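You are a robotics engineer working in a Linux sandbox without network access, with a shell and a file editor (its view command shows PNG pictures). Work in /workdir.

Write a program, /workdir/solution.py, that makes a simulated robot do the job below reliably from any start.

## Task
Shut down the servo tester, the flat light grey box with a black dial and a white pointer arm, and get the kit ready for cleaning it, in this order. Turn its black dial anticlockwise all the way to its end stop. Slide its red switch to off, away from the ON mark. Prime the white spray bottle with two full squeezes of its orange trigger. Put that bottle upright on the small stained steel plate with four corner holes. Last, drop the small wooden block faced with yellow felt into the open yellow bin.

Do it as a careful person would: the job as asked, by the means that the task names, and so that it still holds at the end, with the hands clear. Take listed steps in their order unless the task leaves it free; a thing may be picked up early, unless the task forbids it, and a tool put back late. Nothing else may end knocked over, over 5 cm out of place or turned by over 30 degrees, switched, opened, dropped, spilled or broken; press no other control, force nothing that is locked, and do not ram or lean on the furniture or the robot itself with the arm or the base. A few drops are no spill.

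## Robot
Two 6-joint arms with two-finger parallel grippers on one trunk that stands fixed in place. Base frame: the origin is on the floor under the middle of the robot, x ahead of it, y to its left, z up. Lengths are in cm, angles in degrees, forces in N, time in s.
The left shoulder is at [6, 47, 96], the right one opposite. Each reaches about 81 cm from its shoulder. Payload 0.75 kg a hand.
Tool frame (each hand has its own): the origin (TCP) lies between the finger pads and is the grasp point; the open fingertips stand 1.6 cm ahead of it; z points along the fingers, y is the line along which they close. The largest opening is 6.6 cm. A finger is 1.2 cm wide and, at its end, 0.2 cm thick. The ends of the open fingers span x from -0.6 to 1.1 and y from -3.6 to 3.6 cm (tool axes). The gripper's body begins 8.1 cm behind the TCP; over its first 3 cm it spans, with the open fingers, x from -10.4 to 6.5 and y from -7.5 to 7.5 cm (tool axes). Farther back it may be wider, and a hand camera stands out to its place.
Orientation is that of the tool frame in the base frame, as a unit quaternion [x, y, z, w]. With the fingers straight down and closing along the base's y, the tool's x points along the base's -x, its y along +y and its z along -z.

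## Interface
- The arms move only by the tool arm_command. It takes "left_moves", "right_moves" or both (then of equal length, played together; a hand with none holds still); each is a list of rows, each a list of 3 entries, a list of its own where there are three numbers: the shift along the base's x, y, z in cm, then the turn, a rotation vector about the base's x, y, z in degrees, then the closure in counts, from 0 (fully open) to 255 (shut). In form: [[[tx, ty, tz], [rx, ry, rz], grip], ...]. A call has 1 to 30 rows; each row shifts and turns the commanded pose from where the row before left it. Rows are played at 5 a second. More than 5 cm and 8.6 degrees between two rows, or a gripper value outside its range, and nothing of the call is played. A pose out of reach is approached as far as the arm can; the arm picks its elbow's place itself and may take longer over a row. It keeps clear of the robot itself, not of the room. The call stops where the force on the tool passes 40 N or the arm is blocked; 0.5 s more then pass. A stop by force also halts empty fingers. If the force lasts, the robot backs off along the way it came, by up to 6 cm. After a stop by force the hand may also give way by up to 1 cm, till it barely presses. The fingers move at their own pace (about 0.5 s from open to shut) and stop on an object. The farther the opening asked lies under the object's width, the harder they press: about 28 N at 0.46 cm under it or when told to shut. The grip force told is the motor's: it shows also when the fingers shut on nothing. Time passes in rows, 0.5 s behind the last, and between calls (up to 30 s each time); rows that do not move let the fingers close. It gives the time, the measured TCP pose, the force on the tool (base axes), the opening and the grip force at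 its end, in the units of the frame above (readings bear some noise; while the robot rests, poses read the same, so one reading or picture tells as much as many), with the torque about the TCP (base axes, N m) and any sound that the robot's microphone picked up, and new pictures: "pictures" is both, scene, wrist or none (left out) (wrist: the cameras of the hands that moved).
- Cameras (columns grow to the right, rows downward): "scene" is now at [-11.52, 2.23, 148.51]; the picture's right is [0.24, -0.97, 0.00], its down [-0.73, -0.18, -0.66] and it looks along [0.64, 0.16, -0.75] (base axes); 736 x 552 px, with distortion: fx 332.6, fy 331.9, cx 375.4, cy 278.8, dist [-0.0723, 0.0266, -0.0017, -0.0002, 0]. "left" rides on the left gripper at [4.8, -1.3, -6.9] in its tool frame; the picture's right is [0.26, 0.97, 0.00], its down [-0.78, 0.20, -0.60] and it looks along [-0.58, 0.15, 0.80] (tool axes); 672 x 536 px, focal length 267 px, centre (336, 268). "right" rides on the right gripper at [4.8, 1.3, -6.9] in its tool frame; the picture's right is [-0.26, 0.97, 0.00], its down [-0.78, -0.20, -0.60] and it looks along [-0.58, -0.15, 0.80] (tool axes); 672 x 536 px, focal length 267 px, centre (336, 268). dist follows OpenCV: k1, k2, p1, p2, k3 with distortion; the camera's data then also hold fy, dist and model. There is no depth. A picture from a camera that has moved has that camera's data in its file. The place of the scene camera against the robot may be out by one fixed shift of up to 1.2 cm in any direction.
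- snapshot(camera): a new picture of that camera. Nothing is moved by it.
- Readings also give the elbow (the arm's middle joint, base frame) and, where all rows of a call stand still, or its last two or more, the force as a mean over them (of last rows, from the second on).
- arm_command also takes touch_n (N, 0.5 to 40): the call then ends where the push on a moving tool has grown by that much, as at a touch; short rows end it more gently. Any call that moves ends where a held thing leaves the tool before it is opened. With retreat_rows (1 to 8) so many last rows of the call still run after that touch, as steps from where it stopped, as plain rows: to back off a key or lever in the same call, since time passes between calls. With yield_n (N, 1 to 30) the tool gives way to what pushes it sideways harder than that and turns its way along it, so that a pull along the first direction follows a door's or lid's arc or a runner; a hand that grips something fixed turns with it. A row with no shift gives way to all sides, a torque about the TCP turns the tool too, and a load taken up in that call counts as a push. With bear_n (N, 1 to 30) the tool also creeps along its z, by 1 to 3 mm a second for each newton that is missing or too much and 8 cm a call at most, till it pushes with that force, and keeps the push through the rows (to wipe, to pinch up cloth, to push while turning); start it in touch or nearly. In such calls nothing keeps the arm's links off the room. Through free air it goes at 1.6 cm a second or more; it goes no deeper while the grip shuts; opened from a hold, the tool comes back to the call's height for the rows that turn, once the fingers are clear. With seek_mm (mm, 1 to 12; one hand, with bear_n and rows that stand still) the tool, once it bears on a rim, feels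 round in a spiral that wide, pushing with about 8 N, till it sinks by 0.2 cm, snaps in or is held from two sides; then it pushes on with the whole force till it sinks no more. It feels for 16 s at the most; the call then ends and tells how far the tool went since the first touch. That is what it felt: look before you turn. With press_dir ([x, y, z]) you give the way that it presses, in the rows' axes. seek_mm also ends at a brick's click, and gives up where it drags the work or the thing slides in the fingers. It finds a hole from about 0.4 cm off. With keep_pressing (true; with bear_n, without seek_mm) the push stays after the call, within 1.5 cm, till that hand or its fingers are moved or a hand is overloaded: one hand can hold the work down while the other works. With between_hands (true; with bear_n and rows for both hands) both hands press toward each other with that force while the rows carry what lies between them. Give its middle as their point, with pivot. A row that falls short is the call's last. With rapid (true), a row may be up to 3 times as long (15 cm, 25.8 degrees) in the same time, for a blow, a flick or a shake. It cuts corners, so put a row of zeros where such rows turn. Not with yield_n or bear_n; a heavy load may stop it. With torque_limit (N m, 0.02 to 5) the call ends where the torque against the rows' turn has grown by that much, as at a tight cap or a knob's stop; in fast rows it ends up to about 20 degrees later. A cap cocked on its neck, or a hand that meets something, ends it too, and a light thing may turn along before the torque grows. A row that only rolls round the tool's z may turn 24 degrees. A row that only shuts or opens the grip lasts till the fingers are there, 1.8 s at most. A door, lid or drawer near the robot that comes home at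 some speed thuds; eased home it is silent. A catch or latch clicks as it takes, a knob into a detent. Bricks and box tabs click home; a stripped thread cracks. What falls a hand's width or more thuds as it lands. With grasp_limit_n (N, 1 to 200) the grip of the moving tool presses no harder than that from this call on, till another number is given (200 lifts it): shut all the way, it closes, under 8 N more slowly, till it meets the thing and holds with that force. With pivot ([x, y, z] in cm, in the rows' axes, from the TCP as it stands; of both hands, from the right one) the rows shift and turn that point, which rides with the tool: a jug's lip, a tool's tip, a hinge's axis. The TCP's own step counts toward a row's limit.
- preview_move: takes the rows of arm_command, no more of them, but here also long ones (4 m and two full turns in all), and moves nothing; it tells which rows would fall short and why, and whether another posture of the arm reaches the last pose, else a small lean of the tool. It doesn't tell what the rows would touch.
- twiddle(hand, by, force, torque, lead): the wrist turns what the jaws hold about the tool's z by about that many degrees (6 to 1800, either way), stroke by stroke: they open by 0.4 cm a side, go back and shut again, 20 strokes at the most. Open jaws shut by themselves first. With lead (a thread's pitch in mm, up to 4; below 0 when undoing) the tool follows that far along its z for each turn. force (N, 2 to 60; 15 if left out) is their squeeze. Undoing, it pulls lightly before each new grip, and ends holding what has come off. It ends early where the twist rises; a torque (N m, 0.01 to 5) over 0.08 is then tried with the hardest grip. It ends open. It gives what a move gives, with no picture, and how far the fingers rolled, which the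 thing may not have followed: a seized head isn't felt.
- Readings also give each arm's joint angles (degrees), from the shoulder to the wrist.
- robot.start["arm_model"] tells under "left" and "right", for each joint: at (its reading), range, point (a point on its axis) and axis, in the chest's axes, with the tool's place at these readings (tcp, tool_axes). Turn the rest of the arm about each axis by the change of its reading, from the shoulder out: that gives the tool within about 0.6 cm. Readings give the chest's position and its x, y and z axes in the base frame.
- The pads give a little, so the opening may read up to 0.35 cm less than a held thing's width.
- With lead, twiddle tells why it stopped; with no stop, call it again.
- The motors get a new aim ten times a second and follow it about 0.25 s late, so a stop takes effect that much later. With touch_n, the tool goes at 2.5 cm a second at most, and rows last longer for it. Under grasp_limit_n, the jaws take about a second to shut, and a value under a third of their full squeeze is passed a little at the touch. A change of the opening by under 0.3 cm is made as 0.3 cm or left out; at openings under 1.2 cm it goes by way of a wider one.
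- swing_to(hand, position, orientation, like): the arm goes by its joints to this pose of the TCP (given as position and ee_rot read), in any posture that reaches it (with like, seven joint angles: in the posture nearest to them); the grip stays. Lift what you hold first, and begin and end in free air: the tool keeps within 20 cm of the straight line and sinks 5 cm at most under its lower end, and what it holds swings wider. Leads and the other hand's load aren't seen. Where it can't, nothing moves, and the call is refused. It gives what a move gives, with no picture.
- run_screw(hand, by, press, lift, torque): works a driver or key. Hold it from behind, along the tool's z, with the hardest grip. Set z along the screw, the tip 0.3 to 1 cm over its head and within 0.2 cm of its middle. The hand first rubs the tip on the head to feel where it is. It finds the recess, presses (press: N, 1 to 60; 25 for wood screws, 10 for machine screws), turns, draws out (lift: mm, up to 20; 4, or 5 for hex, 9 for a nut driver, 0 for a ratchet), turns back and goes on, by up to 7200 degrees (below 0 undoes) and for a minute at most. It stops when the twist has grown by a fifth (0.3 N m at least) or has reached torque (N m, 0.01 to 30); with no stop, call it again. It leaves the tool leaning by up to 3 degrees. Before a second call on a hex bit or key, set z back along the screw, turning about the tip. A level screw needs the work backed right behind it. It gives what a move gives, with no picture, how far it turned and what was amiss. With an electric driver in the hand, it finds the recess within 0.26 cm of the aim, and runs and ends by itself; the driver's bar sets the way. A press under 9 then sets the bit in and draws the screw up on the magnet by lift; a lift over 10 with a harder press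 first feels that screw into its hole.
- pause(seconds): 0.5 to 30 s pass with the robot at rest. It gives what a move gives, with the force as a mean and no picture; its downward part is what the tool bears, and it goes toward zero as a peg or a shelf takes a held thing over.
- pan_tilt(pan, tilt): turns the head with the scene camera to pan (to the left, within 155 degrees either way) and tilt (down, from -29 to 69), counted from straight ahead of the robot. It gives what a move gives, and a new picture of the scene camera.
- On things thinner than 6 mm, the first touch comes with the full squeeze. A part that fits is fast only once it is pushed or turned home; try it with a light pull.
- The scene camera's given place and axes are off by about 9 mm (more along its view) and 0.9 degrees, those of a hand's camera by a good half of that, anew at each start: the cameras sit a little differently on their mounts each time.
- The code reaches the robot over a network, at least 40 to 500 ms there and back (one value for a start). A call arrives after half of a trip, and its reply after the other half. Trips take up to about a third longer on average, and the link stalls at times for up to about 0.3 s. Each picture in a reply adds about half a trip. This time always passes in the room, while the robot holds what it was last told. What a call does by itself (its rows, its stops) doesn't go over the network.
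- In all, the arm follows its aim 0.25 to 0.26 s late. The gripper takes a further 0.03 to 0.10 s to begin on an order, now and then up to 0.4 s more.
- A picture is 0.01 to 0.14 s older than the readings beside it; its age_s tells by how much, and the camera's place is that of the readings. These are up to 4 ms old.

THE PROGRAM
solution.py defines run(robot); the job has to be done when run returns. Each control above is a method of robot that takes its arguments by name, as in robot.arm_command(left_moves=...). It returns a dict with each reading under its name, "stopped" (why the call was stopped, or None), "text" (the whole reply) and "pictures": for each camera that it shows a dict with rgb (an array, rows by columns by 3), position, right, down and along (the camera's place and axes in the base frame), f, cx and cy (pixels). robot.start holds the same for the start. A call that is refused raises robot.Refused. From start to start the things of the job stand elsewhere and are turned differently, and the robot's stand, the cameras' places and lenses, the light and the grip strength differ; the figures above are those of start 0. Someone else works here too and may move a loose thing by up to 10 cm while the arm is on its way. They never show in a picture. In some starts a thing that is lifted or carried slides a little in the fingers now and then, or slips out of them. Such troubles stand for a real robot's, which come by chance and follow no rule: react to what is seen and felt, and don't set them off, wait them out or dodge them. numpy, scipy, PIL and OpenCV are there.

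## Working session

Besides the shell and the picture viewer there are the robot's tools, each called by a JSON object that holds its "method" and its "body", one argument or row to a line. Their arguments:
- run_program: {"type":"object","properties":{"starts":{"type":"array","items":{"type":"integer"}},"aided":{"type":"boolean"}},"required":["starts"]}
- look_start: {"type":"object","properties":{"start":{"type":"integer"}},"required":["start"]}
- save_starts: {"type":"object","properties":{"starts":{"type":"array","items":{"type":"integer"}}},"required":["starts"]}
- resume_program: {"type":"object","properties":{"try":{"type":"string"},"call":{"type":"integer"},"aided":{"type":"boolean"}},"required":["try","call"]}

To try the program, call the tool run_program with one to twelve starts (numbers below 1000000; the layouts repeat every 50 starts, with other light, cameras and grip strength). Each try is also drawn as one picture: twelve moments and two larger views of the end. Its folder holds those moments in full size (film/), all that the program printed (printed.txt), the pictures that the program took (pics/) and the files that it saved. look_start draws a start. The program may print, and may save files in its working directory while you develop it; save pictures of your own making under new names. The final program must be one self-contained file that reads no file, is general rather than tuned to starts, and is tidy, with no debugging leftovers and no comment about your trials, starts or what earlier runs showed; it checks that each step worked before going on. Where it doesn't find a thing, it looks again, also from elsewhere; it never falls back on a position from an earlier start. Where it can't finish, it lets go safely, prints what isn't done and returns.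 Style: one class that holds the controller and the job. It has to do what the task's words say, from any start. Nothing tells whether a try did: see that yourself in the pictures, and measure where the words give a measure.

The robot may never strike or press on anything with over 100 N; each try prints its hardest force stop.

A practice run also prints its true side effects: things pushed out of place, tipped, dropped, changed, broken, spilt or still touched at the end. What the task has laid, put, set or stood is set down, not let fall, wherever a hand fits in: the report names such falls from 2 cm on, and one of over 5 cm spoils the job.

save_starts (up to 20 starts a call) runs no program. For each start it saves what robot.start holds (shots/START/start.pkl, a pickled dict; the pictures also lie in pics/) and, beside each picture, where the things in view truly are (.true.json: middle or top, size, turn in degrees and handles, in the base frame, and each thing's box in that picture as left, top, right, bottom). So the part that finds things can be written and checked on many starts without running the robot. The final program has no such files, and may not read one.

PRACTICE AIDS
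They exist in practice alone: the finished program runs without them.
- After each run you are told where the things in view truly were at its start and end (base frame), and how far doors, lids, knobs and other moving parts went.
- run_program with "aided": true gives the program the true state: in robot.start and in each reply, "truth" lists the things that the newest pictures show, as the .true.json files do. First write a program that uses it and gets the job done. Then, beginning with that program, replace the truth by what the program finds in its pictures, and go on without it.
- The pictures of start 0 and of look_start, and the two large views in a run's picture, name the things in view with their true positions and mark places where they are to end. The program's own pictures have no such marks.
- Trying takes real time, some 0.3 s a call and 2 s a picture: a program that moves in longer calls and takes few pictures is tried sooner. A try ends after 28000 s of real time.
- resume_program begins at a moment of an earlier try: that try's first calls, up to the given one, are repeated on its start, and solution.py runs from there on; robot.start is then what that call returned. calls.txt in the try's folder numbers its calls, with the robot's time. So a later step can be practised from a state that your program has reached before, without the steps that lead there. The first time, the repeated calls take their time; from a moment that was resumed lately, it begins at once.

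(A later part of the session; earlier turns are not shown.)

{"method": "run_program", "body": {
  "starts": [30,31,32,33,34,35,36,37,38,39]
}}

```text
start 30: the program ran to its end; ended at 191 s after 168 calls; force stops 0; side effects: none; picture: runs/044_start30/film.png
truly, at the start (base frame, cm): servo dial middle [37.4, -6.1, 94.3], turned to 80.0 degrees (shut 0.0, open 120.0); servo tester switch middle [35.6, -2.6, 93.8], slid to 1.0 (shut 0.0, open 1.0); flux remover bottle trigger middle [48.1, 9.8, 108.0], turned to -0.0 degrees (shut 0.0, open 20.0); flux remover bottle middle [45.4, 8.3, 101.2], turned -151.0 degrees; steel plate middle [41.7, 33.3, 90.2], turned -111.0 degrees; felt block middle [29.1, 21.8, 91.8], turned 121.0 degrees; parts bin middle [40.8, 53.9, 92.6], turned -126.0 degrees; wire brush middle [31.5, -62.0, 92.0], turned -88.0 degrees; spare fuse middle [53.0, -39.5, 91.8], turned -90.0 degrees; pliers middle [52.7, -54.6, 90.8], turned -90.0 degrees; spare fuse middle [53.0, -35.0, 91.8], turned -90.0 degrees; spare fuse middle [53.0, -30.5, 91.8], turned -90.0 degrees; servo horn middle [38.6, -14.8, 95.8], turned to 20.1 degrees (shut -70.0, open 70.0); sweep key middle [34.5, -9.2, 93.4], slid to -0.0 (shut 0.0, open 0.2); test key middle [52.9, -21.0, 93.0], slid to -0.0 (shut 0.0, open 0.2); drive gear middle [55.5, 40.0, 90.7], turned -90.0 degrees
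truly, at the end (base frame, cm): servo dial middle [38.2, -6.2, 94.3], turned to 0.0 degrees (shut 0.0, open 120.0); servo tester switch middle [35.6, -2.5, 93.8], slid to -0.0 (shut 0.0, open 1.0); flux remover bottle trigger middle [41.9, 36.9, 108.5], turned to -0.0 degrees (shut 0.0, open 20.0); flux remover bottle middle [40.9, 34.0, 101.7], turned -110.0 degrees; steel plate middle [41.7, 33.3, 90.2], turned -111.0 degrees; felt block middle [41.5, 53.1, 92.2], turned 54.0 degrees; parts bin middle [40.8, 53.9, 92.6], turned -126.0 degrees; wire brush middle [31.5, -62.0, 92.0], turned -88.0 degrees; sanding block middle [34.0, 76.0, 91.5], turned -85.0 degrees; pliers middle [52.7, -54.6, 90.8], turned -90.0 degrees; spare fuse middle [53.0, -39.5, 91.8], turned -90.0 degrees; spare fuse middle [53.0, -35.0, 91.8], turned -90.0 degrees; drive gear middle [55.5, 40.0, 90.7], turned -90.0 degrees; printed panel middle [47.0, 76.0, 90.6], turned -87.0 degrees; spare fuse middle [53.0, -30.5, 91.8], turned -90.0 degrees; parts scale middle [46.5, -78.5, 90.9], turned -90.0 degrees
truly, parts that move: servo dial turns from 0 (shut) to 120 (open) degrees: 80 at the start, -0 to 80 on the way, 0 at the end; servo tester switch slides from 0 (shut) to 10 (open) mm: 10 at the start, -0 to 10 on the way, -0 at the end; flux remover bottle trigger turns from 0 (shut) to 20 (open) degrees: -0 at the start, -0 to 20 on the way, -0 at the end; servo horn turns from -70 (shut) to 70 (open) degrees: 20.1 at the start, -60 to 20.1 on the way, -60 at the end; sweep key slides from 0 (shut) to 2 (open) mm: -0 at the start, -0 to -0 on the way, -0 at the end; test key slides from 0 (shut) to 2 (open) mm: -0 at the start, -0 to -0 on the way, -0 at the end; parts scale tare button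 slides from 0 (shut) to 2 (open) mm: -0 at the start, -0 to -0 on the way, -0 at the end; output key slides from 0 (shut) to 2 (open) mm: -0 at the start, -0 to -0 on the way, -0 at the end
All done.

start 31: the program ran to its end; ended at 536 s after 373 calls; force stops 0; side effects: none; picture: runs/044_start31/film.png
truly, at the start (base frame, cm): servo dial middle [57.4, -31.1, 94.3], turned to 80.0 degrees (shut 0.0, open 120.0); servo tester switch middle [55.6, -27.6, 93.8], slid to 1.0 (shut 0.0, open 1.0); flux remover bottle trigger middle [58.3, -22.9, 108.0], turned to -0.0 degrees (shut 0.0, open 20.0); flux remover bottle middle [58.2, -19.9, 101.2], turned 91.0 degrees; steel plate middle [62.0, 7.0, 90.2], turned -90.0 degrees; felt block middle [55.6, -5.8, 91.8], turned 99.0 degrees; parts bin middle [54.6, 23.8, 92.6], turned -90.0 degrees; vice screw bar middle [38.6, 72.0, 94.6], turned to 0.0 degrees (shut 0.0, open 200.0); sanding block middle [54.0, 51.0, 91.5], turned -85.0 degrees; vice jaw middle [46.1, 72.0, 97.0], slid to 0.0 (shut 0.0, open 8.0); sweep key middle [54.5, -34.2, 93.4], slid to -0.0 (shut 0.0, open 0.2); servo tester middle [58.0, -35.0, 92.7], turned -90.0 degrees; servo horn middle [58.6, -39.8, 95.8], turned to 20.1 degrees (shut -70.0, open 70.0)
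truly, at the end (base frame, cm): servo dial middle [56.6, -31.4, 94.3], turned to 0.0 degrees (shut 0.0, open 120.0); servo tester switch middle [53.6, -28.0, 93.8], slid to -0.0 (shut 0.0, open 1.0); flux remover bottle trigger middle [62.6, 2.8, 108.5], turned to -0.0 degrees (shut 0.0, open 20.0); flux remover bottle middle [61.4, 5.6, 101.7], turned 114.0 degrees; steel plate middle [62.0, 7.0, 90.2], turned -90.0 degrees; felt block middle [54.5, 22.3, 92.2], turned 83.0 degrees; parts bin middle [54.6, 23.8, 92.6], turned -90.0 degrees; vice screw bar middle [38.6, 72.0, 94.6], turned to 0.0 degrees (shut 0.0, open 200.0); vice jaw middle [46.1, 72.0, 97.0], slid to 0.0 (shut 0.0, open 8.0); sanding block middle [54.0, 51.0, 91.5], turned -85.0 degrees; servo horn middle [57.7, -39.0, 95.8], turned to -60.0 degrees (shut -70.0, open 70.0); sweep key middle [53.8, -34.6, 93.4], slid to -0.0 (shut 0.0, open 0.2); servo tester middle [57.3, -35.3, 92.7], turned -88.0 degrees
truly, parts that move: servo dial turns from 0 (shut) to 120 (open) degrees: 80 at the start, -0 to 80 on the way, 0 at the end; servo tester switch slides from 0 (shut) to 10 (open) mm: 10 at the start, -0 to 10 on the way, -0 at the end; flux remover bottle trigger turns from 0 (shut) to 20 (open) degrees: -0 at the start, -0 to 20 on the way, -0 at the end; vice screw bar turns from 0 (shut) to 200 (open) degrees: 0 at the start, 0 to 0 on the way, 0 at the end; vice jaw slides from 0 (shut) to 80 (open) mm: 0 at the start, 0 to 0 on the way, 0 at the end; sweep key slides from 0 (shut) to 2 (open) mm: -0 at the start, -0 to -0 on the way, -0 at the end; servo horn turns from -70 (shut) to 70 (open) degrees: 20.1 at the start, -60 to 20.1 on the way, -60 at the end; test key slides from 0 (shut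) to 2 (open) mm: -0 at the start, -0 to -0 on the way, -0 at the end
Setback (put the bottle on the plate): the hand does not get to its place
All done.

start 32: the program ran to its end; ended at 309 s after 245 calls; force stops 0; side effects: none; picture: runs/044_start32/film.png
truly, at the start (base frame, cm): servo dial middle [57.4, -26.1, 94.3], turned to 80.0 degrees (shut 0.0, open 120.0); servo tester switch middle [55.6, -22.6, 93.8], slid to 1.0 (shut 0.0, open 1.0); flux remover bottle trigger middle [63.2, -10.6, 108.0], turned to -0.0 degrees (shut 0.0, open 20.0); flux remover bottle middle [60.8, -8.6, 101.2], turned 139.0 degrees; steel plate middle [62.5, 9.5, 90.2], turned -83.0 degrees; felt block middle [52.1, 8.9, 91.8], turned -73.0 degrees; parts bin middle [63.8, 24.4, 92.6], turned 90.0 degrees; sanding block middle [54.0, 56.0, 91.5], turned -85.0 degrees; vice screw bar middle [38.6, 77.0, 94.6], turned to 0.0 degrees (shut 0.0, open 200.0); vice jaw middle [46.1, 77.0, 97.0], slid to 0.0 (shut 0.0, open 8.0); sweep key middle [54.5, -29.2, 93.4], slid to -0.0 (shut 0.0, open 0.2); servo tester middle [58.0, -30.0, 92.7], turned -90.0 degrees; servo horn middle [58.6, -34.8, 95.8], turned to 20.1 degrees (shut -70.0, open 70.0)
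truly, at the end (base frame, cm): servo dial middle [56.6, -26.6, 94.3], turned to 0.0 degrees (shut 0.0, open 120.0); servo tester switch middle [53.6, -23.2, 93.8], slid to -0.0 (shut 0.0, open 1.0); flux remover bottle trigger middle [64.9, 5.7, 108.5], turned to -0.0 degrees (shut 0.0, open 20.0); flux remover bottle middle [62.5, 7.5, 101.7], turned 143.0 degrees; steel plate middle [62.5, 9.5, 90.2], turned -83.0 degrees; felt block middle [64.3, 23.1, 92.2], turned -86.0 degrees; parts bin middle [64.1, 24.3, 92.6], turned 92.0 degrees; sanding block middle [54.0, 56.0, 91.5], turned -85.0 degrees; vice jaw middle [46.1, 77.0, 97.0], slid to 0.0 (shut 0.0, open 8.0); servo horn middle [57.7, -34.2, 95.8], turned to -60.0 degrees (shut -70.0, open 70.0); sweep key middle [53.8, -29.8, 93.4], slid to -0.0 (shut 0.0, open 0.2)
truly, parts that move: servo dial turns from 0 (shut) to 120 (open) degrees: 80 at the start, 0 to 80 on the way, 0 at the end; servo tester switch slides from 0 (shut) to 10 (open) mm: 10 at the start, -0 to 10 on the way, -0 at the end; flux remover bottle trigger turns from 0 (shut) to 20 (open) degrees: -0 at the start, -0 to 20 on the way, -0 at the end; vice screw bar turns from 0 (shut) to 200 (open) degrees: 0 at the start, 0 to 0 on the way, 0 at the end; vice jaw slides from 0 (shut) to 80 (open) mm: 0 at the start, 0 to 0 on the way, 0 at the end; sweep key slides from 0 (shut) to 2 (open) mm: -0 at the start, -0 to -0 on the way, -0 at the end; servo horn turns from -70 (shut) to 70 (open) degrees: 20.1 at the start, -60 to 20.1 on the way, -60 at the end; test key slides from 0 (shut) to 2 (open) mm: -0 at the start, -0 to -0 on the way, -0 at the end
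All done.

start 33: the program ran to its end; ended at 333 s after 263 calls; force stops 0; side effects: none; picture: runs/044_start33/film.png
truly, at the start (base frame, cm): servo dial middle [57.4, -21.1, 94.3], turned to 80.0 degrees (shut 0.0, open 120.0); servo tester switch middle [55.6, -17.6, 93.8], slid to 1.0 (shut 0.0, open 1.0); flux remover bottle middle [60.5, -7.7, 101.2], turned -176.0 degrees; steel plate middle [63.3, 14.4, 90.2], turned -93.0 degrees; felt block middle [51.6, 23.2, 91.8], turned 3.0 degrees; parts bin middle [59.5, 41.5, 92.6], turned -58.0 degrees; wire brush middle [51.5, -77.0, 92.0], turned -88.0 degrees
truly, at the end (base frame, cm): servo dial middle [57.6, -23.6, 94.3], turned to 0.0 degrees (shut 0.0, open 120.0); servo tester switch middle [54.3, -20.5, 93.8], slid to 0.0 (shut 0.0, open 1.0); flux remover bottle trigger middle [66.9, 11.5, 108.5], turned to -0.0 degrees (shut 0.0, open 20.0); flux remover bottle middle [64.4, 13.3, 101.7], turned 143.0 degrees; steel plate middle [63.3, 14.4, 90.2], turned -93.0 degrees; felt block middle [59.9, 40.9, 92.2], turned -62.0 degrees; parts bin middle [59.5, 41.5, 92.6], turned -58.0 degrees; sanding block middle [54.0, 61.0, 91.5], turned -85.0 degrees; vice screw bar middle [38.6, 82.0, 94.6], turned to 0.0 degrees (shut 0.0, open 200.0); vice jaw middle [46.1, 82.0, 97.0], slid to 0.0 (shut 0.0, open 8.0); servo horn middle [59.3, -31.1, 95.8], turned to -60.0 degrees (shut -70.0, open 70.0); sweep key middle [55.1, -27.1, 93.4], slid to -0.0 (shut 0.0, open 0.2)
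truly, parts that move: servo dial turns from 0 (shut) to 120 (open) degrees: 80 at the start, -0 to 80 on the way, 0 at the end; servo tester switch slides from 0 (shut) to 10 (open) mm: 10 at the start, -0 to 10 on the way, 0 at the end; servo horn turns from -70 (shut) to 70 (open) degrees: 20 at the start, -60 to 20 on the way, -60 at the end; vice jaw slides from 0 (shut) to 80 (open) mm: 0 at the start, 0 to 0 on the way, 0 at the end; vice screw bar turns from 0 (shut) to 200 (open) degrees: 0 at the start, 0 to 0 on the way, 0 at the end; sweep key slides from 0 (shut) to 2 (open) mm: -0 at the start, -0 to -0 on the way, -0 at the end; test key slides from 0 (shut) to 2 (open) mm: -0 at the start, -0 to -0 on the way, -0 at the end; flux remover bottle trigger turns from 0 (shut) to 20 (open) degrees: -0 at the start, -0 to 20 on the way, -0 at the end
All done.

start 34: the program ran to its end; ended at 224 s after 173 calls; force stops 0; side effects: none; picture: runs/044_start34/film.png
truly, at the start (base frame, cm): servo dial middle [52.4, -31.1, 94.3], turned to 80.0 degrees (shut 0.0, open 120.0); servo tester switch middle [50.6, -27.6, 93.8], slid to 1.0 (shut 0.0, open 1.0); flux remover bottle trigger middle [60.3, -6.9, 108.0], turned to -0.0 degrees (shut 0.0, open 20.0); flux remover bottle middle [60.7, -10.0, 101.2], turned -83.0 degrees; steel plate middle [57.9, 4.8, 90.2], turned 84.0 degrees; felt block middle [43.6, 6.4, 91.8], turned -151.0 degrees; parts bin middle [48.5, 24.7, 92.6], turned -78.0 degrees; sanding block middle [49.0, 51.0, 91.5], turned -85.0 degrees; vice screw bar middle [33.6, 72.0, 94.6], turned to 0.0 degrees (shut 0.0, open 200.0); vice jaw middle [41.1, 72.0, 97.0], slid to 0.0 (shut 0.0, open 8.0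); sweep key middle [49.5, -34.2, 93.4], slid to -0.0 (shut 0.0, open 0.2); servo tester middle [53.0, -35.0, 92.7], turned -90.0 degrees; servo horn middle [53.6, -39.8, 95.8], turned to 20.1 degrees (shut -70.0, open 70.0); printed panel middle [62.0, 51.0, 90.6], turned -87.0 degrees
truly, at the end (base frame, cm): servo dial middle [51.8, -31.4, 94.3], turned to 0.0 degrees (shut 0.0, open 120.0); servo tester switch middle [48.8, -28.0, 93.8], slid to -0.0 (shut 0.0, open 1.0); flux remover bottle trigger middle [57.1, 9.8, 108.5], turned to -0.0 degrees (shut 0.0, open 20.0); flux remover bottle middle [57.3, 6.8, 101.7], turned -86.0 degrees; steel plate middle [57.9, 4.8, 90.2], turned 84.0 degrees; felt block middle [48.7, 24.1, 92.2], turned 101.0 degrees; parts bin middle [48.5, 24.6, 92.6], turned -77.0 degrees; vice screw bar middle [33.6, 72.0, 94.6], turned to 0.0 degrees (shut 0.0, open 200.0); vice jaw middle [41.1, 72.0, 97.0], slid to 0.0 (shut 0.0, open 8.0); sanding block middle [49.0, 51.0, 91.5], turned -85.0 degrees; servo horn middle [52.9, -38.9, 95.8], turned to -60.0 degrees (shut -70.0, open 70.0); sweep key middle [49.0, -34.6, 93.4], slid to -0.0 (shut 0.0, open 0.2); servo tester middle [52.5, -35.2, 92.7], turned -88.0 degrees; printed panel middle [62.0, 51.0, 90.6], turned -87.0 degrees
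truly, parts that move: servo dial turns from 0 (shut) to 120 (open) degrees: 80 at the start, -0 to 80 on the way, 0 at the end; servo tester switch slides from 0 (shut) to 10 (open) mm: 10 at the start, -0 to 10 on the way, -0 at the end; flux remover bottle trigger turns from 0 (shut) to 20 (open) degrees: -0 at the start, -0 to 20 on the way, -0 at the end; vice screw bar turns from 0 (shut) to 200 (open) degrees: 0 at the start, 0 to 0 on the way, 0 at the end; vice jaw slides from 0 (shut) to 80 (open) mm: 0 at the start, 0 to 0 on the way, 0 at the end; sweep key slides from 0 (shut) to 2 (open) mm: -0 at the start, -0 to -0 on the way, -0 at the end; servo horn turns from -70 (shut) to 70 (open) degrees: 20.1 at the start, -60 to 20.1 on the way, -60 at the end; test key slides from 0 (shut) to 2 (open) mm: -0 at the start, -0 to -0 on the way, -0 at the end
All done.

start 35: the program ran to its end; ended at 314 s after 197 calls; force stops 0; side effects: none; picture: runs/044_start35/film.png
truly, at the start (base frame, cm): servo dial middle [52.4, -31.1, 94.3], turned to 80.0 degrees (shut 0.0, open 120.0); servo tester switch middle [50.6, -27.6, 93.8], slid to 1.0 (shut 0.0, open 1.0); flux remover bottle trigger middle [54.9, -17.0, 108.0], turned to -0.0 degrees (shut 0.0, open 20.0); flux remover bottle middle [55.8, -14.0, 101.2], turned 74.0 degrees; steel plate middle [58.4, 1.0, 90.2], turned 174.0 degrees; felt block middle [51.7, 13.7, 91.8], turned -118.0 degrees; parts bin middle [48.9, 30.0, 92.6], turned 76.0 degrees; wire brush middle [46.5, -87.0, 92.0], turned -88.0 degrees
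truly, at the end (base frame, cm): servo dial middle [51.5, -31.2, 94.3], turned to 0.0 degrees (shut 0.0, open 120.0); servo tester switch middle [48.6, -27.7, 93.8], slid to -0.0 (shut 0.0, open 1.0); flux remover bottle trigger middle [58.1, -2.7, 108.5], turned to -0.0 degrees (shut 0.0, open 20.0); flux remover bottle middle [56.8, 0.0, 101.7], turned 117.0 degrees; steel plate middle [58.4, 1.0, 90.2], turned 174.0 degrees; felt block middle [48.7, 30.0, 92.2], turned 74.0 degrees; parts bin middle [48.9, 30.0, 92.6], turned 76.0 degrees; vice screw bar middle [33.6, 72.0, 94.6], turned to 0.0 degrees (shut 0.0, open 200.0); vice jaw middle [41.1, 72.0, 97.0], slid to 0.0 (shut 0.0, open 8.0); sanding block middle [49.0, 51.0, 91.5], turned -85.0 degrees; servo horn middle [52.6, -38.7, 95.8], turned to -60.0 degrees (shut -70.0, open 70.0); sweep key middle [48.7, -34.3, 93.4], slid to -0.0 (shut 0.0, open 0.2); servo tester middle [52.2, -35.0, 92.7], turned -88.0 degrees; printed panel middle [62.0, 51.0, 90.6], turned -87.0 degrees
truly, parts that move: servo dial turns from 0 (shut) to 120 (open) degrees: 80 at the start, -0 to 80 on the way, 0 at the end; servo tester switch slides from 0 (shut) to 10 (open) mm: 10 at the start, -0 to 10 on the way, -0 at the end; flux remover bottle trigger turns from 0 (shut) to 20 (open) degrees: -0 at the start, -0 to 20 on the way, -0 at the end; servo horn turns from -70 (shut) to 70 (open) degrees: 20 at the start, -60 to 20 on the way, -60 at the end; sweep key slides from 0 (shut) to 2 (open) mm: -0 at the start, -0 to -0 on the way, -0 at the end; vice jaw slides from 0 (shut) to 80 (open) mm: 0 at the start, 0 to 0 on the way, 0 at the end; vice screw bar turns from 0 (shut) to 200 (open) degrees: 0 at the start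, 0 to 0 on the way, 0 at the end; test key slides from 0 (shut) to 2 (open) mm: -0 at the start, -0 to -0 on the way, -0 at the end
All done.

start 36: the program ran to its end; ended at 219 s after 178 calls; force stops 0; side effects: none; picture: runs/044_start36/film.png
truly, at the start (base frame, cm): servo dial middle [47.4, -26.1, 94.3], turned to 80.0 degrees (shut 0.0, open 120.0); servo tester switch middle [45.6, -22.6, 93.8], slid to 1.0 (shut 0.0, open 1.0); flux remover bottle middle [40.9, -11.0, 101.2], turned -175.0 degrees; steel plate middle [52.5, 9.6, 90.2], turned 101.0 degrees; felt block middle [40.4, 14.8, 91.8], turned 58.0 degrees; parts bin middle [51.9, 27.5, 92.6], turned -150.0 degrees; sanding block middle [44.0, 56.0, 91.5], turned -85.0 degrees; wire brush middle [41.5, -82.0, 92.0], turned -88.0 degrees; vice jaw middle [36.1, 77.0, 97.0], slid to 0.0 (shut 0.0, open 8.0); vice screw bar middle [28.6, 77.0, 94.6], turned to 0.0 degrees (shut 0.0, open 200.0); printed panel middle [57.0, 56.0, 90.6], turned -87.0 degrees; servo middle [65.6, 58.0, 92.0], turned -96.0 degrees
truly, at the end (base frame, cm): servo dial middle [46.8, -26.6, 94.3], turned to 0.0 degrees (shut 0.0, open 120.0); servo tester switch middle [44.0, -23.1, 93.8], slid to 0.0 (shut 0.0, open 1.0); flux remover bottle trigger middle [53.8, 13.9, 108.5], turned to -0.0 degrees (shut 0.0, open 20.0); flux remover bottle middle [52.4, 11.2, 101.7], turned -117.0 degrees; steel plate middle [52.5, 9.6, 90.2], turned 101.0 degrees; felt block middle [51.9, 27.4, 92.2], turned 24.0 degrees; parts bin middle [52.1, 27.2, 92.6], turned -152.0 degrees; sanding block middle [44.0, 56.0, 91.5], turned -85.0 degrees; vice jaw middle [36.1, 77.0, 97.0], slid to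 0.0 (shut 0.0, open 8.0); vice screw bar middle [28.6, 77.0, 94.6], turned to 0.0 degrees (shut 0.0, open 200.0); servo horn middle [47.7, -34.2, 95.8], turned to -60.0 degrees (shut -70.0, open 70.0); sweep key middle [43.9, -29.7, 93.4], slid to -0.0 (shut 0.0, open 0.2); servo tester middle [47.4, -30.4, 92.7], turned -90.0 degrees; printed panel middle [57.0, 56.0, 90.6], turned -87.0 degrees; spare fuse middle [63.0, -50.5, 91.8], turned -90.0 degrees; spare fuse middle [63.0, -55.0, 91.8], turned -90.0 degrees
truly, parts that move: servo dial turns from 0 (shut) to 120 (open) degrees: 80 at the start, -0 to 80 on the way, 0 at the end; servo tester switch slides from 0 (shut) to 10 (open) mm: 10 at the start, -0 to 10 on the way, 0 at the end; vice jaw slides from 0 (shut) to 80 (open) mm: 0 at the start, 0 to 0 on the way, 0 at the end; vice screw bar turns from 0 (shut) to 200 (open) degrees: 0 at the start, 0 to 0 on the way, 0 at the end; servo horn turns from -70 (shut) to 70 (open) degrees: 20 at the start, -60 to 20 on the way, -60 at the end; sweep key slides from 0 (shut) to 2 (open) mm: -0 at the start, -0 to -0 on the way, -0 at the end; flux remover bottle trigger turns from 0 (shut) to 20 (open) degrees: -0 at the start, -0 to 20 on the way, -0 at the end; test key slides from 0 (shut) to 2 (open) mm: -0 at the start, -0 to -0 on the way, -0 at the end
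Setback (drop the block into the bin): the block is not where it was
All done.

start 37: the program ran to its end; ended at 298 s after 252 calls; force stops 0; side effects: none; picture: runs/044_start37/film.png
truly, at the start (base frame, cm): servo dial middle [52.4, -26.1, 94.3], turned to 80.0 degrees (shut 0.0, open 120.0); servo tester switch middle [50.6, -22.6, 93.8], slid to 1.0 (shut 0.0, open 1.0); flux remover bottle trigger middle [49.8, -9.7, 108.0], turned to -0.0 degrees (shut 0.0, open 20.0); flux remover bottle middle [50.6, -12.7, 101.2], turned -76.0 degrees; steel plate middle [58.2, 7.8, 90.2], turned 87.0 degrees; felt block middle [46.4, 10.4, 91.8], turned 42.0 degrees; parts bin middle [51.4, 31.4, 92.6], turned 28.0 degrees; sweep key middle [49.5, -29.2, 93.4], slid to -0.0 (shut 0.0, open 0.2); sanding block middle [49.0, 56.0, 91.5], turned -85.0 degrees; servo horn middle [53.6, -34.8, 95.8], turned to 20.1 degrees (shut -70.0, open 70.0); servo tester middle [53.0, -30.0, 92.7], turned -90.0 degrees; vice screw bar middle [33.6, 77.0, 94.6], turned to 0.0 degrees (shut 0.0, open 200.0); vice jaw middle [41.1, 77.0, 97.0], slid to 0.0 (shut 0.0, open 8.0); printed panel middle [62.0, 56.0, 90.6], turned -87.0 degrees
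truly, at the end (base frame, cm): servo dial middle [51.4, -27.0, 94.3], turned to 0.0 degrees (shut 0.0, open 120.0); servo tester switch middle [48.3, -23.8, 93.8], slid to -0.0 (shut 0.0, open 1.0); flux remover bottle trigger middle [55.7, 10.4, 108.5], turned to -0.0 degrees (shut 0.0, open 20.0); flux remover bottle middle [56.3, 7.4, 101.7], turned -77.0 degrees; steel plate middle [58.2, 7.8, 90.2], turned 87.0 degrees; felt block middle [51.8, 31.5, 92.2], turned 29.0 degrees; parts bin middle [51.4, 31.4, 92.6], turned 29.0 degrees; sanding block middle [49.0, 56.0, 91.5], turned -85.0 degrees; vice screw bar middle [33.6, 77.0, 94.6], turned to 0.0 degrees (shut 0.0, open 200.0); vice jaw middle [41.1, 77.0, 97.0], slid to 0.0 (shut 0.0, open 8.0); servo horn middle [52.9, -34.6, 95.8], turned to -60.0 degrees (shut -70.0, open 70.0); sweep key middle [48.7, -30.4, 93.4], slid to -0.0 (shut 0.0, open 0.2); servo tester middle [52.3, -30.9, 92.7], turned -85.0 degrees; printed panel middle [62.0, 56.0, 90.6], turned -87.0 degrees
truly, parts that move: servo dial turns from 0 (shut) to 120 (open) degrees: 80 at the start, 0 to 80.6 on the way, 0 at the end; servo tester switch slides from 0 (shut) to 10 (open) mm: 10 at the start, -0 to 10 on the way, -0 at the end; flux remover bottle trigger turns from 0 (shut) to 20 (open) degrees: -0 at the start, -0 to 20 on the way, -0 at the end; sweep key slides from 0 (shut) to 2 (open) mm: -0 at the start, -0 to -0 on the way, -0 at the end; servo horn turns from -70 (shut) to 70 (open) degrees: 20.1 at the start, -60 to 20.4 on the way, -60 at the end; vice screw bar turns from 0 (shut) to 200 (open) degrees: 0 at the start, 0 to 0 on the way, 0 at the end; vice jaw slides from 0 (shut) to 80 (open) mm: 0 at the start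, 0 to 0 on the way, 0 at the end; test key slides from 0 (shut) to 2 (open) mm: -0 at the start, -0 to -0 on the way, -0 at the end
All done.

start 38: the program ran to its end; ended at 351 s after 290 calls; force stops 0; side effects: none; picture: runs/044_start38/film.png
truly, at the start (base frame, cm): servo dial middle [57.4, -31.1, 94.3], turned to 80.0 degrees (shut 0.0, open 120.0); servo tester switch middle [55.6, -27.6, 93.8], slid to 1.0 (shut 0.0, open 1.0); flux remover bottle trigger middle [57.3, -19.9, 108.0], turned to -0.0 degrees (shut 0.0, open 20.0); flux remover bottle middle [60.3, -19.3, 101.2], turned 11.0 degrees; steel plate middle [61.5, 10.2, 90.2], turned 103.0 degrees; felt block middle [47.6, 13.1, 91.8], turned 107.0 degrees; parts bin middle [65.1, 32.7, 92.6], turned -18.0 degrees; wire brush middle [51.5, -87.0, 92.0], turned -88.0 degrees
truly, at the end (base frame, cm): servo dial middle [56.4, -32.4, 94.3], turned to 0.0 degrees (shut 0.0, open 120.0); servo tester switch middle [53.5, -29.1, 93.8], slid to -0.0 (shut 0.0, open 1.0); flux remover bottle trigger middle [60.1, 6.1, 108.5], turned to -0.0 degrees (shut 0.0, open 20.0); flux remover bottle middle [61.0, 9.1, 101.7], turned 72.0 degrees; steel plate middle [61.5, 10.2, 90.2], turned 103.0 degrees; felt block middle [64.0, 32.7, 92.2], turned 155.0 degrees; parts bin middle [65.1, 32.7, 92.6], turned -18.0 degrees; vice screw bar middle [38.6, 72.0, 94.6], turned to 0.0 degrees (shut 0.0, open 200.0); vice jaw middle [46.1, 72.0, 97.0], slid to 0.0 (shut 0.0, open 8.0); sanding block middle [54.0, 51.0, 91.5], turned -85.0 degrees; servo horn middle [57.7, -40.0, 95.8], turned to -60.0 degrees (shut -70.0, open 70.0); sweep key middle [53.7, -35.7, 93.4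], slid to -0.0 (shut 0.0, open 0.2); servo tester middle [57.2, -36.3, 92.7], turned -87.0 degrees
truly, parts that move: servo dial turns from 0 (shut) to 120 (open) degrees: 80 at the start, 0 to 80 on the way, 0 at the end; servo tester switch slides from 0 (shut) to 10 (open) mm: 10 at the start, -0 to 10 on the way, -0 at the end; flux remover bottle trigger turns from 0 (shut) to 20 (open) degrees: -0 at the start, -0 to 20 on the way, -0 at the end; servo horn turns from -70 (shut) to 70 (open) degrees: 20 at the start, -60 to 20 on the way, -60 at the end; sweep key slides from 0 (shut) to 2 (open) mm: -0 at the start, -0 to -0 on the way, -0 at the end; vice jaw slides from 0 (shut) to 80 (open) mm: 0 at the start, 0 to 0 on the way, 0 at the end; vice screw bar turns from 0 (shut) to 200 (open) degrees: 0 at the start, 0 to 0 on the way, 0 at the end; test key slides from 0 (shut) to 2 (open) mm: -0 at the start, -0 to -0 on the way, -0 at the end
Setback (drop the block into the bin): stopped in row 8 (left hand): the held thing left the tool; the commanded pose is now the measured one
All done.

start 39: the program ran to its end; ended at 288 s after 253 calls; force stops 0; side effects: servo horn was changed; picture: runs/044_start39/film.png
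truly, at the start (base frame, cm): servo dial middle [57.4, -26.1, 94.3], turned to 80.0 degrees (shut 0.0, open 120.0); servo tester switch middle [55.6, -22.6, 93.8], slid to 1.0 (shut 0.0, open 1.0); flux remover bottle trigger middle [59.4, -0.2, 108.0], turned to -0.0 degrees (shut 0.0, open 20.0); flux remover bottle middle [56.7, -1.8, 101.2], turned -149.0 degrees; steel plate middle [62.0, 12.0, 90.2], turned -90.0 degrees; felt block middle [49.2, 8.8, 91.8], turned -145.0 degrees; parts bin middle [56.6, 38.3, 92.6], turned -94.0 degrees; sweep key middle [54.5, -29.2, 93.4], slid to -0.0 (shut 0.0, open 0.2); sanding block middle [54.0, 56.0, 91.5], turned -85.0 degrees; vice screw bar middle [38.6, 77.0, 94.6], turned to 0.0 degrees (shut 0.0, open 200.0); servo horn middle [58.6, -34.8, 95.8], turned to 20.1 degrees (shut -70.0, open 70.0); servo tester middle [58.0, -30.0, 92.7], turned -90.0 degrees; vice jaw middle [46.1, 77.0, 97.0], slid to 0.0 (shut 0.0, open 8.0)
truly, at the end (base frame, cm): servo dial middle [56.0, -26.4, 94.3], turned to 0.0 degrees (shut 0.0, open 120.0); servo tester switch middle [52.8, -23.2, 93.8], slid to -0.0 (shut 0.0, open 1.0); flux remover bottle trigger middle [59.9, 15.8, 108.5], turned to -0.0 degrees (shut 0.0, open 20.0); flux remover bottle middle [60.5, 12.8, 101.7], turned -79.0 degrees; steel plate middle [62.0, 12.0, 90.2], turned -90.0 degrees; felt block middle [56.9, 38.5, 92.2], turned 95.0 degrees; parts bin middle [56.6, 38.3, 92.6], turned -94.0 degrees; vice screw bar middle [38.6, 77.0, 94.6], turned to 0.0 degrees (shut 0.0, open 200.0); sanding block middle [54.0, 56.0, 91.5], turned -85.0 degrees; vice jaw middle [46.1, 77.0, 97.0], slid to 0.0 (shut 0.0, open 8.0); servo horn middle [57.5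, -33.9, 95.8], turned to -59.9 degrees (shut -70.0, open 70.0); sweep key middle [53.4, -29.7, 93.4], slid to -0.0 (shut 0.0, open 0.2)
truly, parts that move: servo dial turns from 0 (shut) to 120 (open) degrees: 80 at the start, 0 to 80 on the way, 0 at the end; servo tester switch slides from 0 (shut) to 10 (open) mm: 10 at the start, -0 to 10 on the way, -0 at the end; flux remover bottle trigger turns from 0 (shut) to 20 (open) degrees: -0 at the start, -0 to 20 on the way, -0 at the end; sweep key slides from 0 (shut) to 2 (open) mm: -0 at the start, -0 to -0 on the way, -0 at the end; vice screw bar turns from 0 (shut) to 200 (open) degrees: 0 at the start, 0 to 0 on the way, 0 at the end; servo horn turns from -70 (shut) to 70 (open) degrees: 20.1 at the start, -59.9 to 20.1 on the way, -59.9 at the end; vice jaw slides from 0 (shut) to 80 (open) mm: 0 at the start, 0 to 0 on the way, 0 at the end; test key slides from 0 (shut) to 2 (open) mm: -0 at the start, -0 to -0 on the way, -0 at the end
All done.
```

```bash
cd /workdir && ls runs | tail -5 && ls runs/044_start39 && cat runs/044_start39/printed.txt && cat runs/044_start39/calls.txt | head -120
```

```text
044_start35
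044_start36
044_start37
044_start38
044_start39
calls.txt
film
film.png
pics
printed.txt
solution.py
All done.
1 2.2 s swing_to
2 3.5 s swing_to
3 4.6 s swing_to
4 5.9 s pan_tilt
5 6.0 s snapshot
6 11.0 s arm_command
7 12.3 s swing_to
8 13.7 s swing_to
9 13.8 s snapshot
10 15.3 s arm_command
11 16.3 s arm_command
12 16.4 s snapshot
13 17.6 s arm_command
14 17.7 s snapshot
15 19.3 s arm_command
16 20.1 s arm_command
17 20.9 s arm_command
18 21.6 s arm_command
19 22.6 s arm_command
20 23.5 s arm_command
21 25.7 s arm_command
22 26.8 s pause
23 31.4 s arm_command
24 32.4 s arm_command
25 33.6 s arm_command
26 34.6 s arm_command
27 34.7 s snapshot
28 37.5 s arm_command
29 39.0 s swing_to
30 39.9 s swing_to
31 40.0 s snapshot
32 41.3 s arm_command
33 42.9 s swing_to
34 43.8 s swing_to
35 43.9 s snapshot
36 45.2 s arm_command
37 46.2 s arm_command
38 46.3 s snapshot
39 47.5 s arm_command
40 47.6 s snapshot
41 49.1 s arm_command
42 49.9 s arm_command
43 50.7 s arm_command
44 51.5 s arm_command
45 52.5 s arm_command
46 53.3 s arm_command
47 54.3 s arm_command
48 55.4 s pause
49 57.6 s arm_command
50 58.4 s arm_command
51 59.4 s arm_command
52 60.4 s arm_command
53 61.4 s arm_command
54 61.5 s snapshot
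55 64.2 s arm_command
56 65.8 s swing_to
57 66.7 s swing_to
58 66.8 s snapshot
59 69.3 s arm_command
60 71.0 s swing_to
61 72.6 s swing_to
62 74.2 s swing_to
63 75.1 s swing_to
64 75.2 s snapshot
65 76.7 s arm_command
66 77.7 s arm_command
67 77.7 s snapshot
68 79.2 s arm_command
69 79.3 s snapshot
70 80.6 s arm_command
71 81.4 s arm_command
72 82.2 s arm_command
73 83.0 s arm_command
74 84.1 s arm_command
75 84.9 s arm_command
76 85.9 s arm_command
77 86.7 s arm_command
78 87.5 s arm_command
79 88.5 s arm_command
80 89.3 s arm_command
81 90.1 s arm_command
82 91.9 s arm_command
83 93.1 s arm_command
84 93.9 s arm_command
85 94.7 s arm_command
86 95.5 s arm_command
87 96.3 s arm_command
88 98.1 s arm_command
89 99.3 s arm_command
90 100.1 s arm_command
91 100.9 s arm_command
92 101.7 s arm_command
93 101.8 s snapshot
94 103.2 s arm_command
95 104.0 s arm_command
96 104.1 s snapshot
97 105.4 s arm_command
98 105.5 s snapshot
99 106.5 s arm_command
100 106.6 s snapshot
101 108.1 s arm_command
102 108.2 s snapshot
103 110.5 s arm_command
104 112.1 s swing_to
105 113.6 s swing_to
106 115.2 s swing_to
107 116.2 s swing_to
108 116.3 s snapshot
109 117.0 s snapshot
110 124.5 s arm_command
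111 125.9 s swing_to
112 127.3 s swing_to
113 128.5 s swing_to
114 128.6 s snapshot
115 130.0 s arm_command
116 131.0 s arm_command
117 131.1 s snapshot
118 132.8 s arm_command
119 132.9 s snapshot
120 134.1 s arm_command
```

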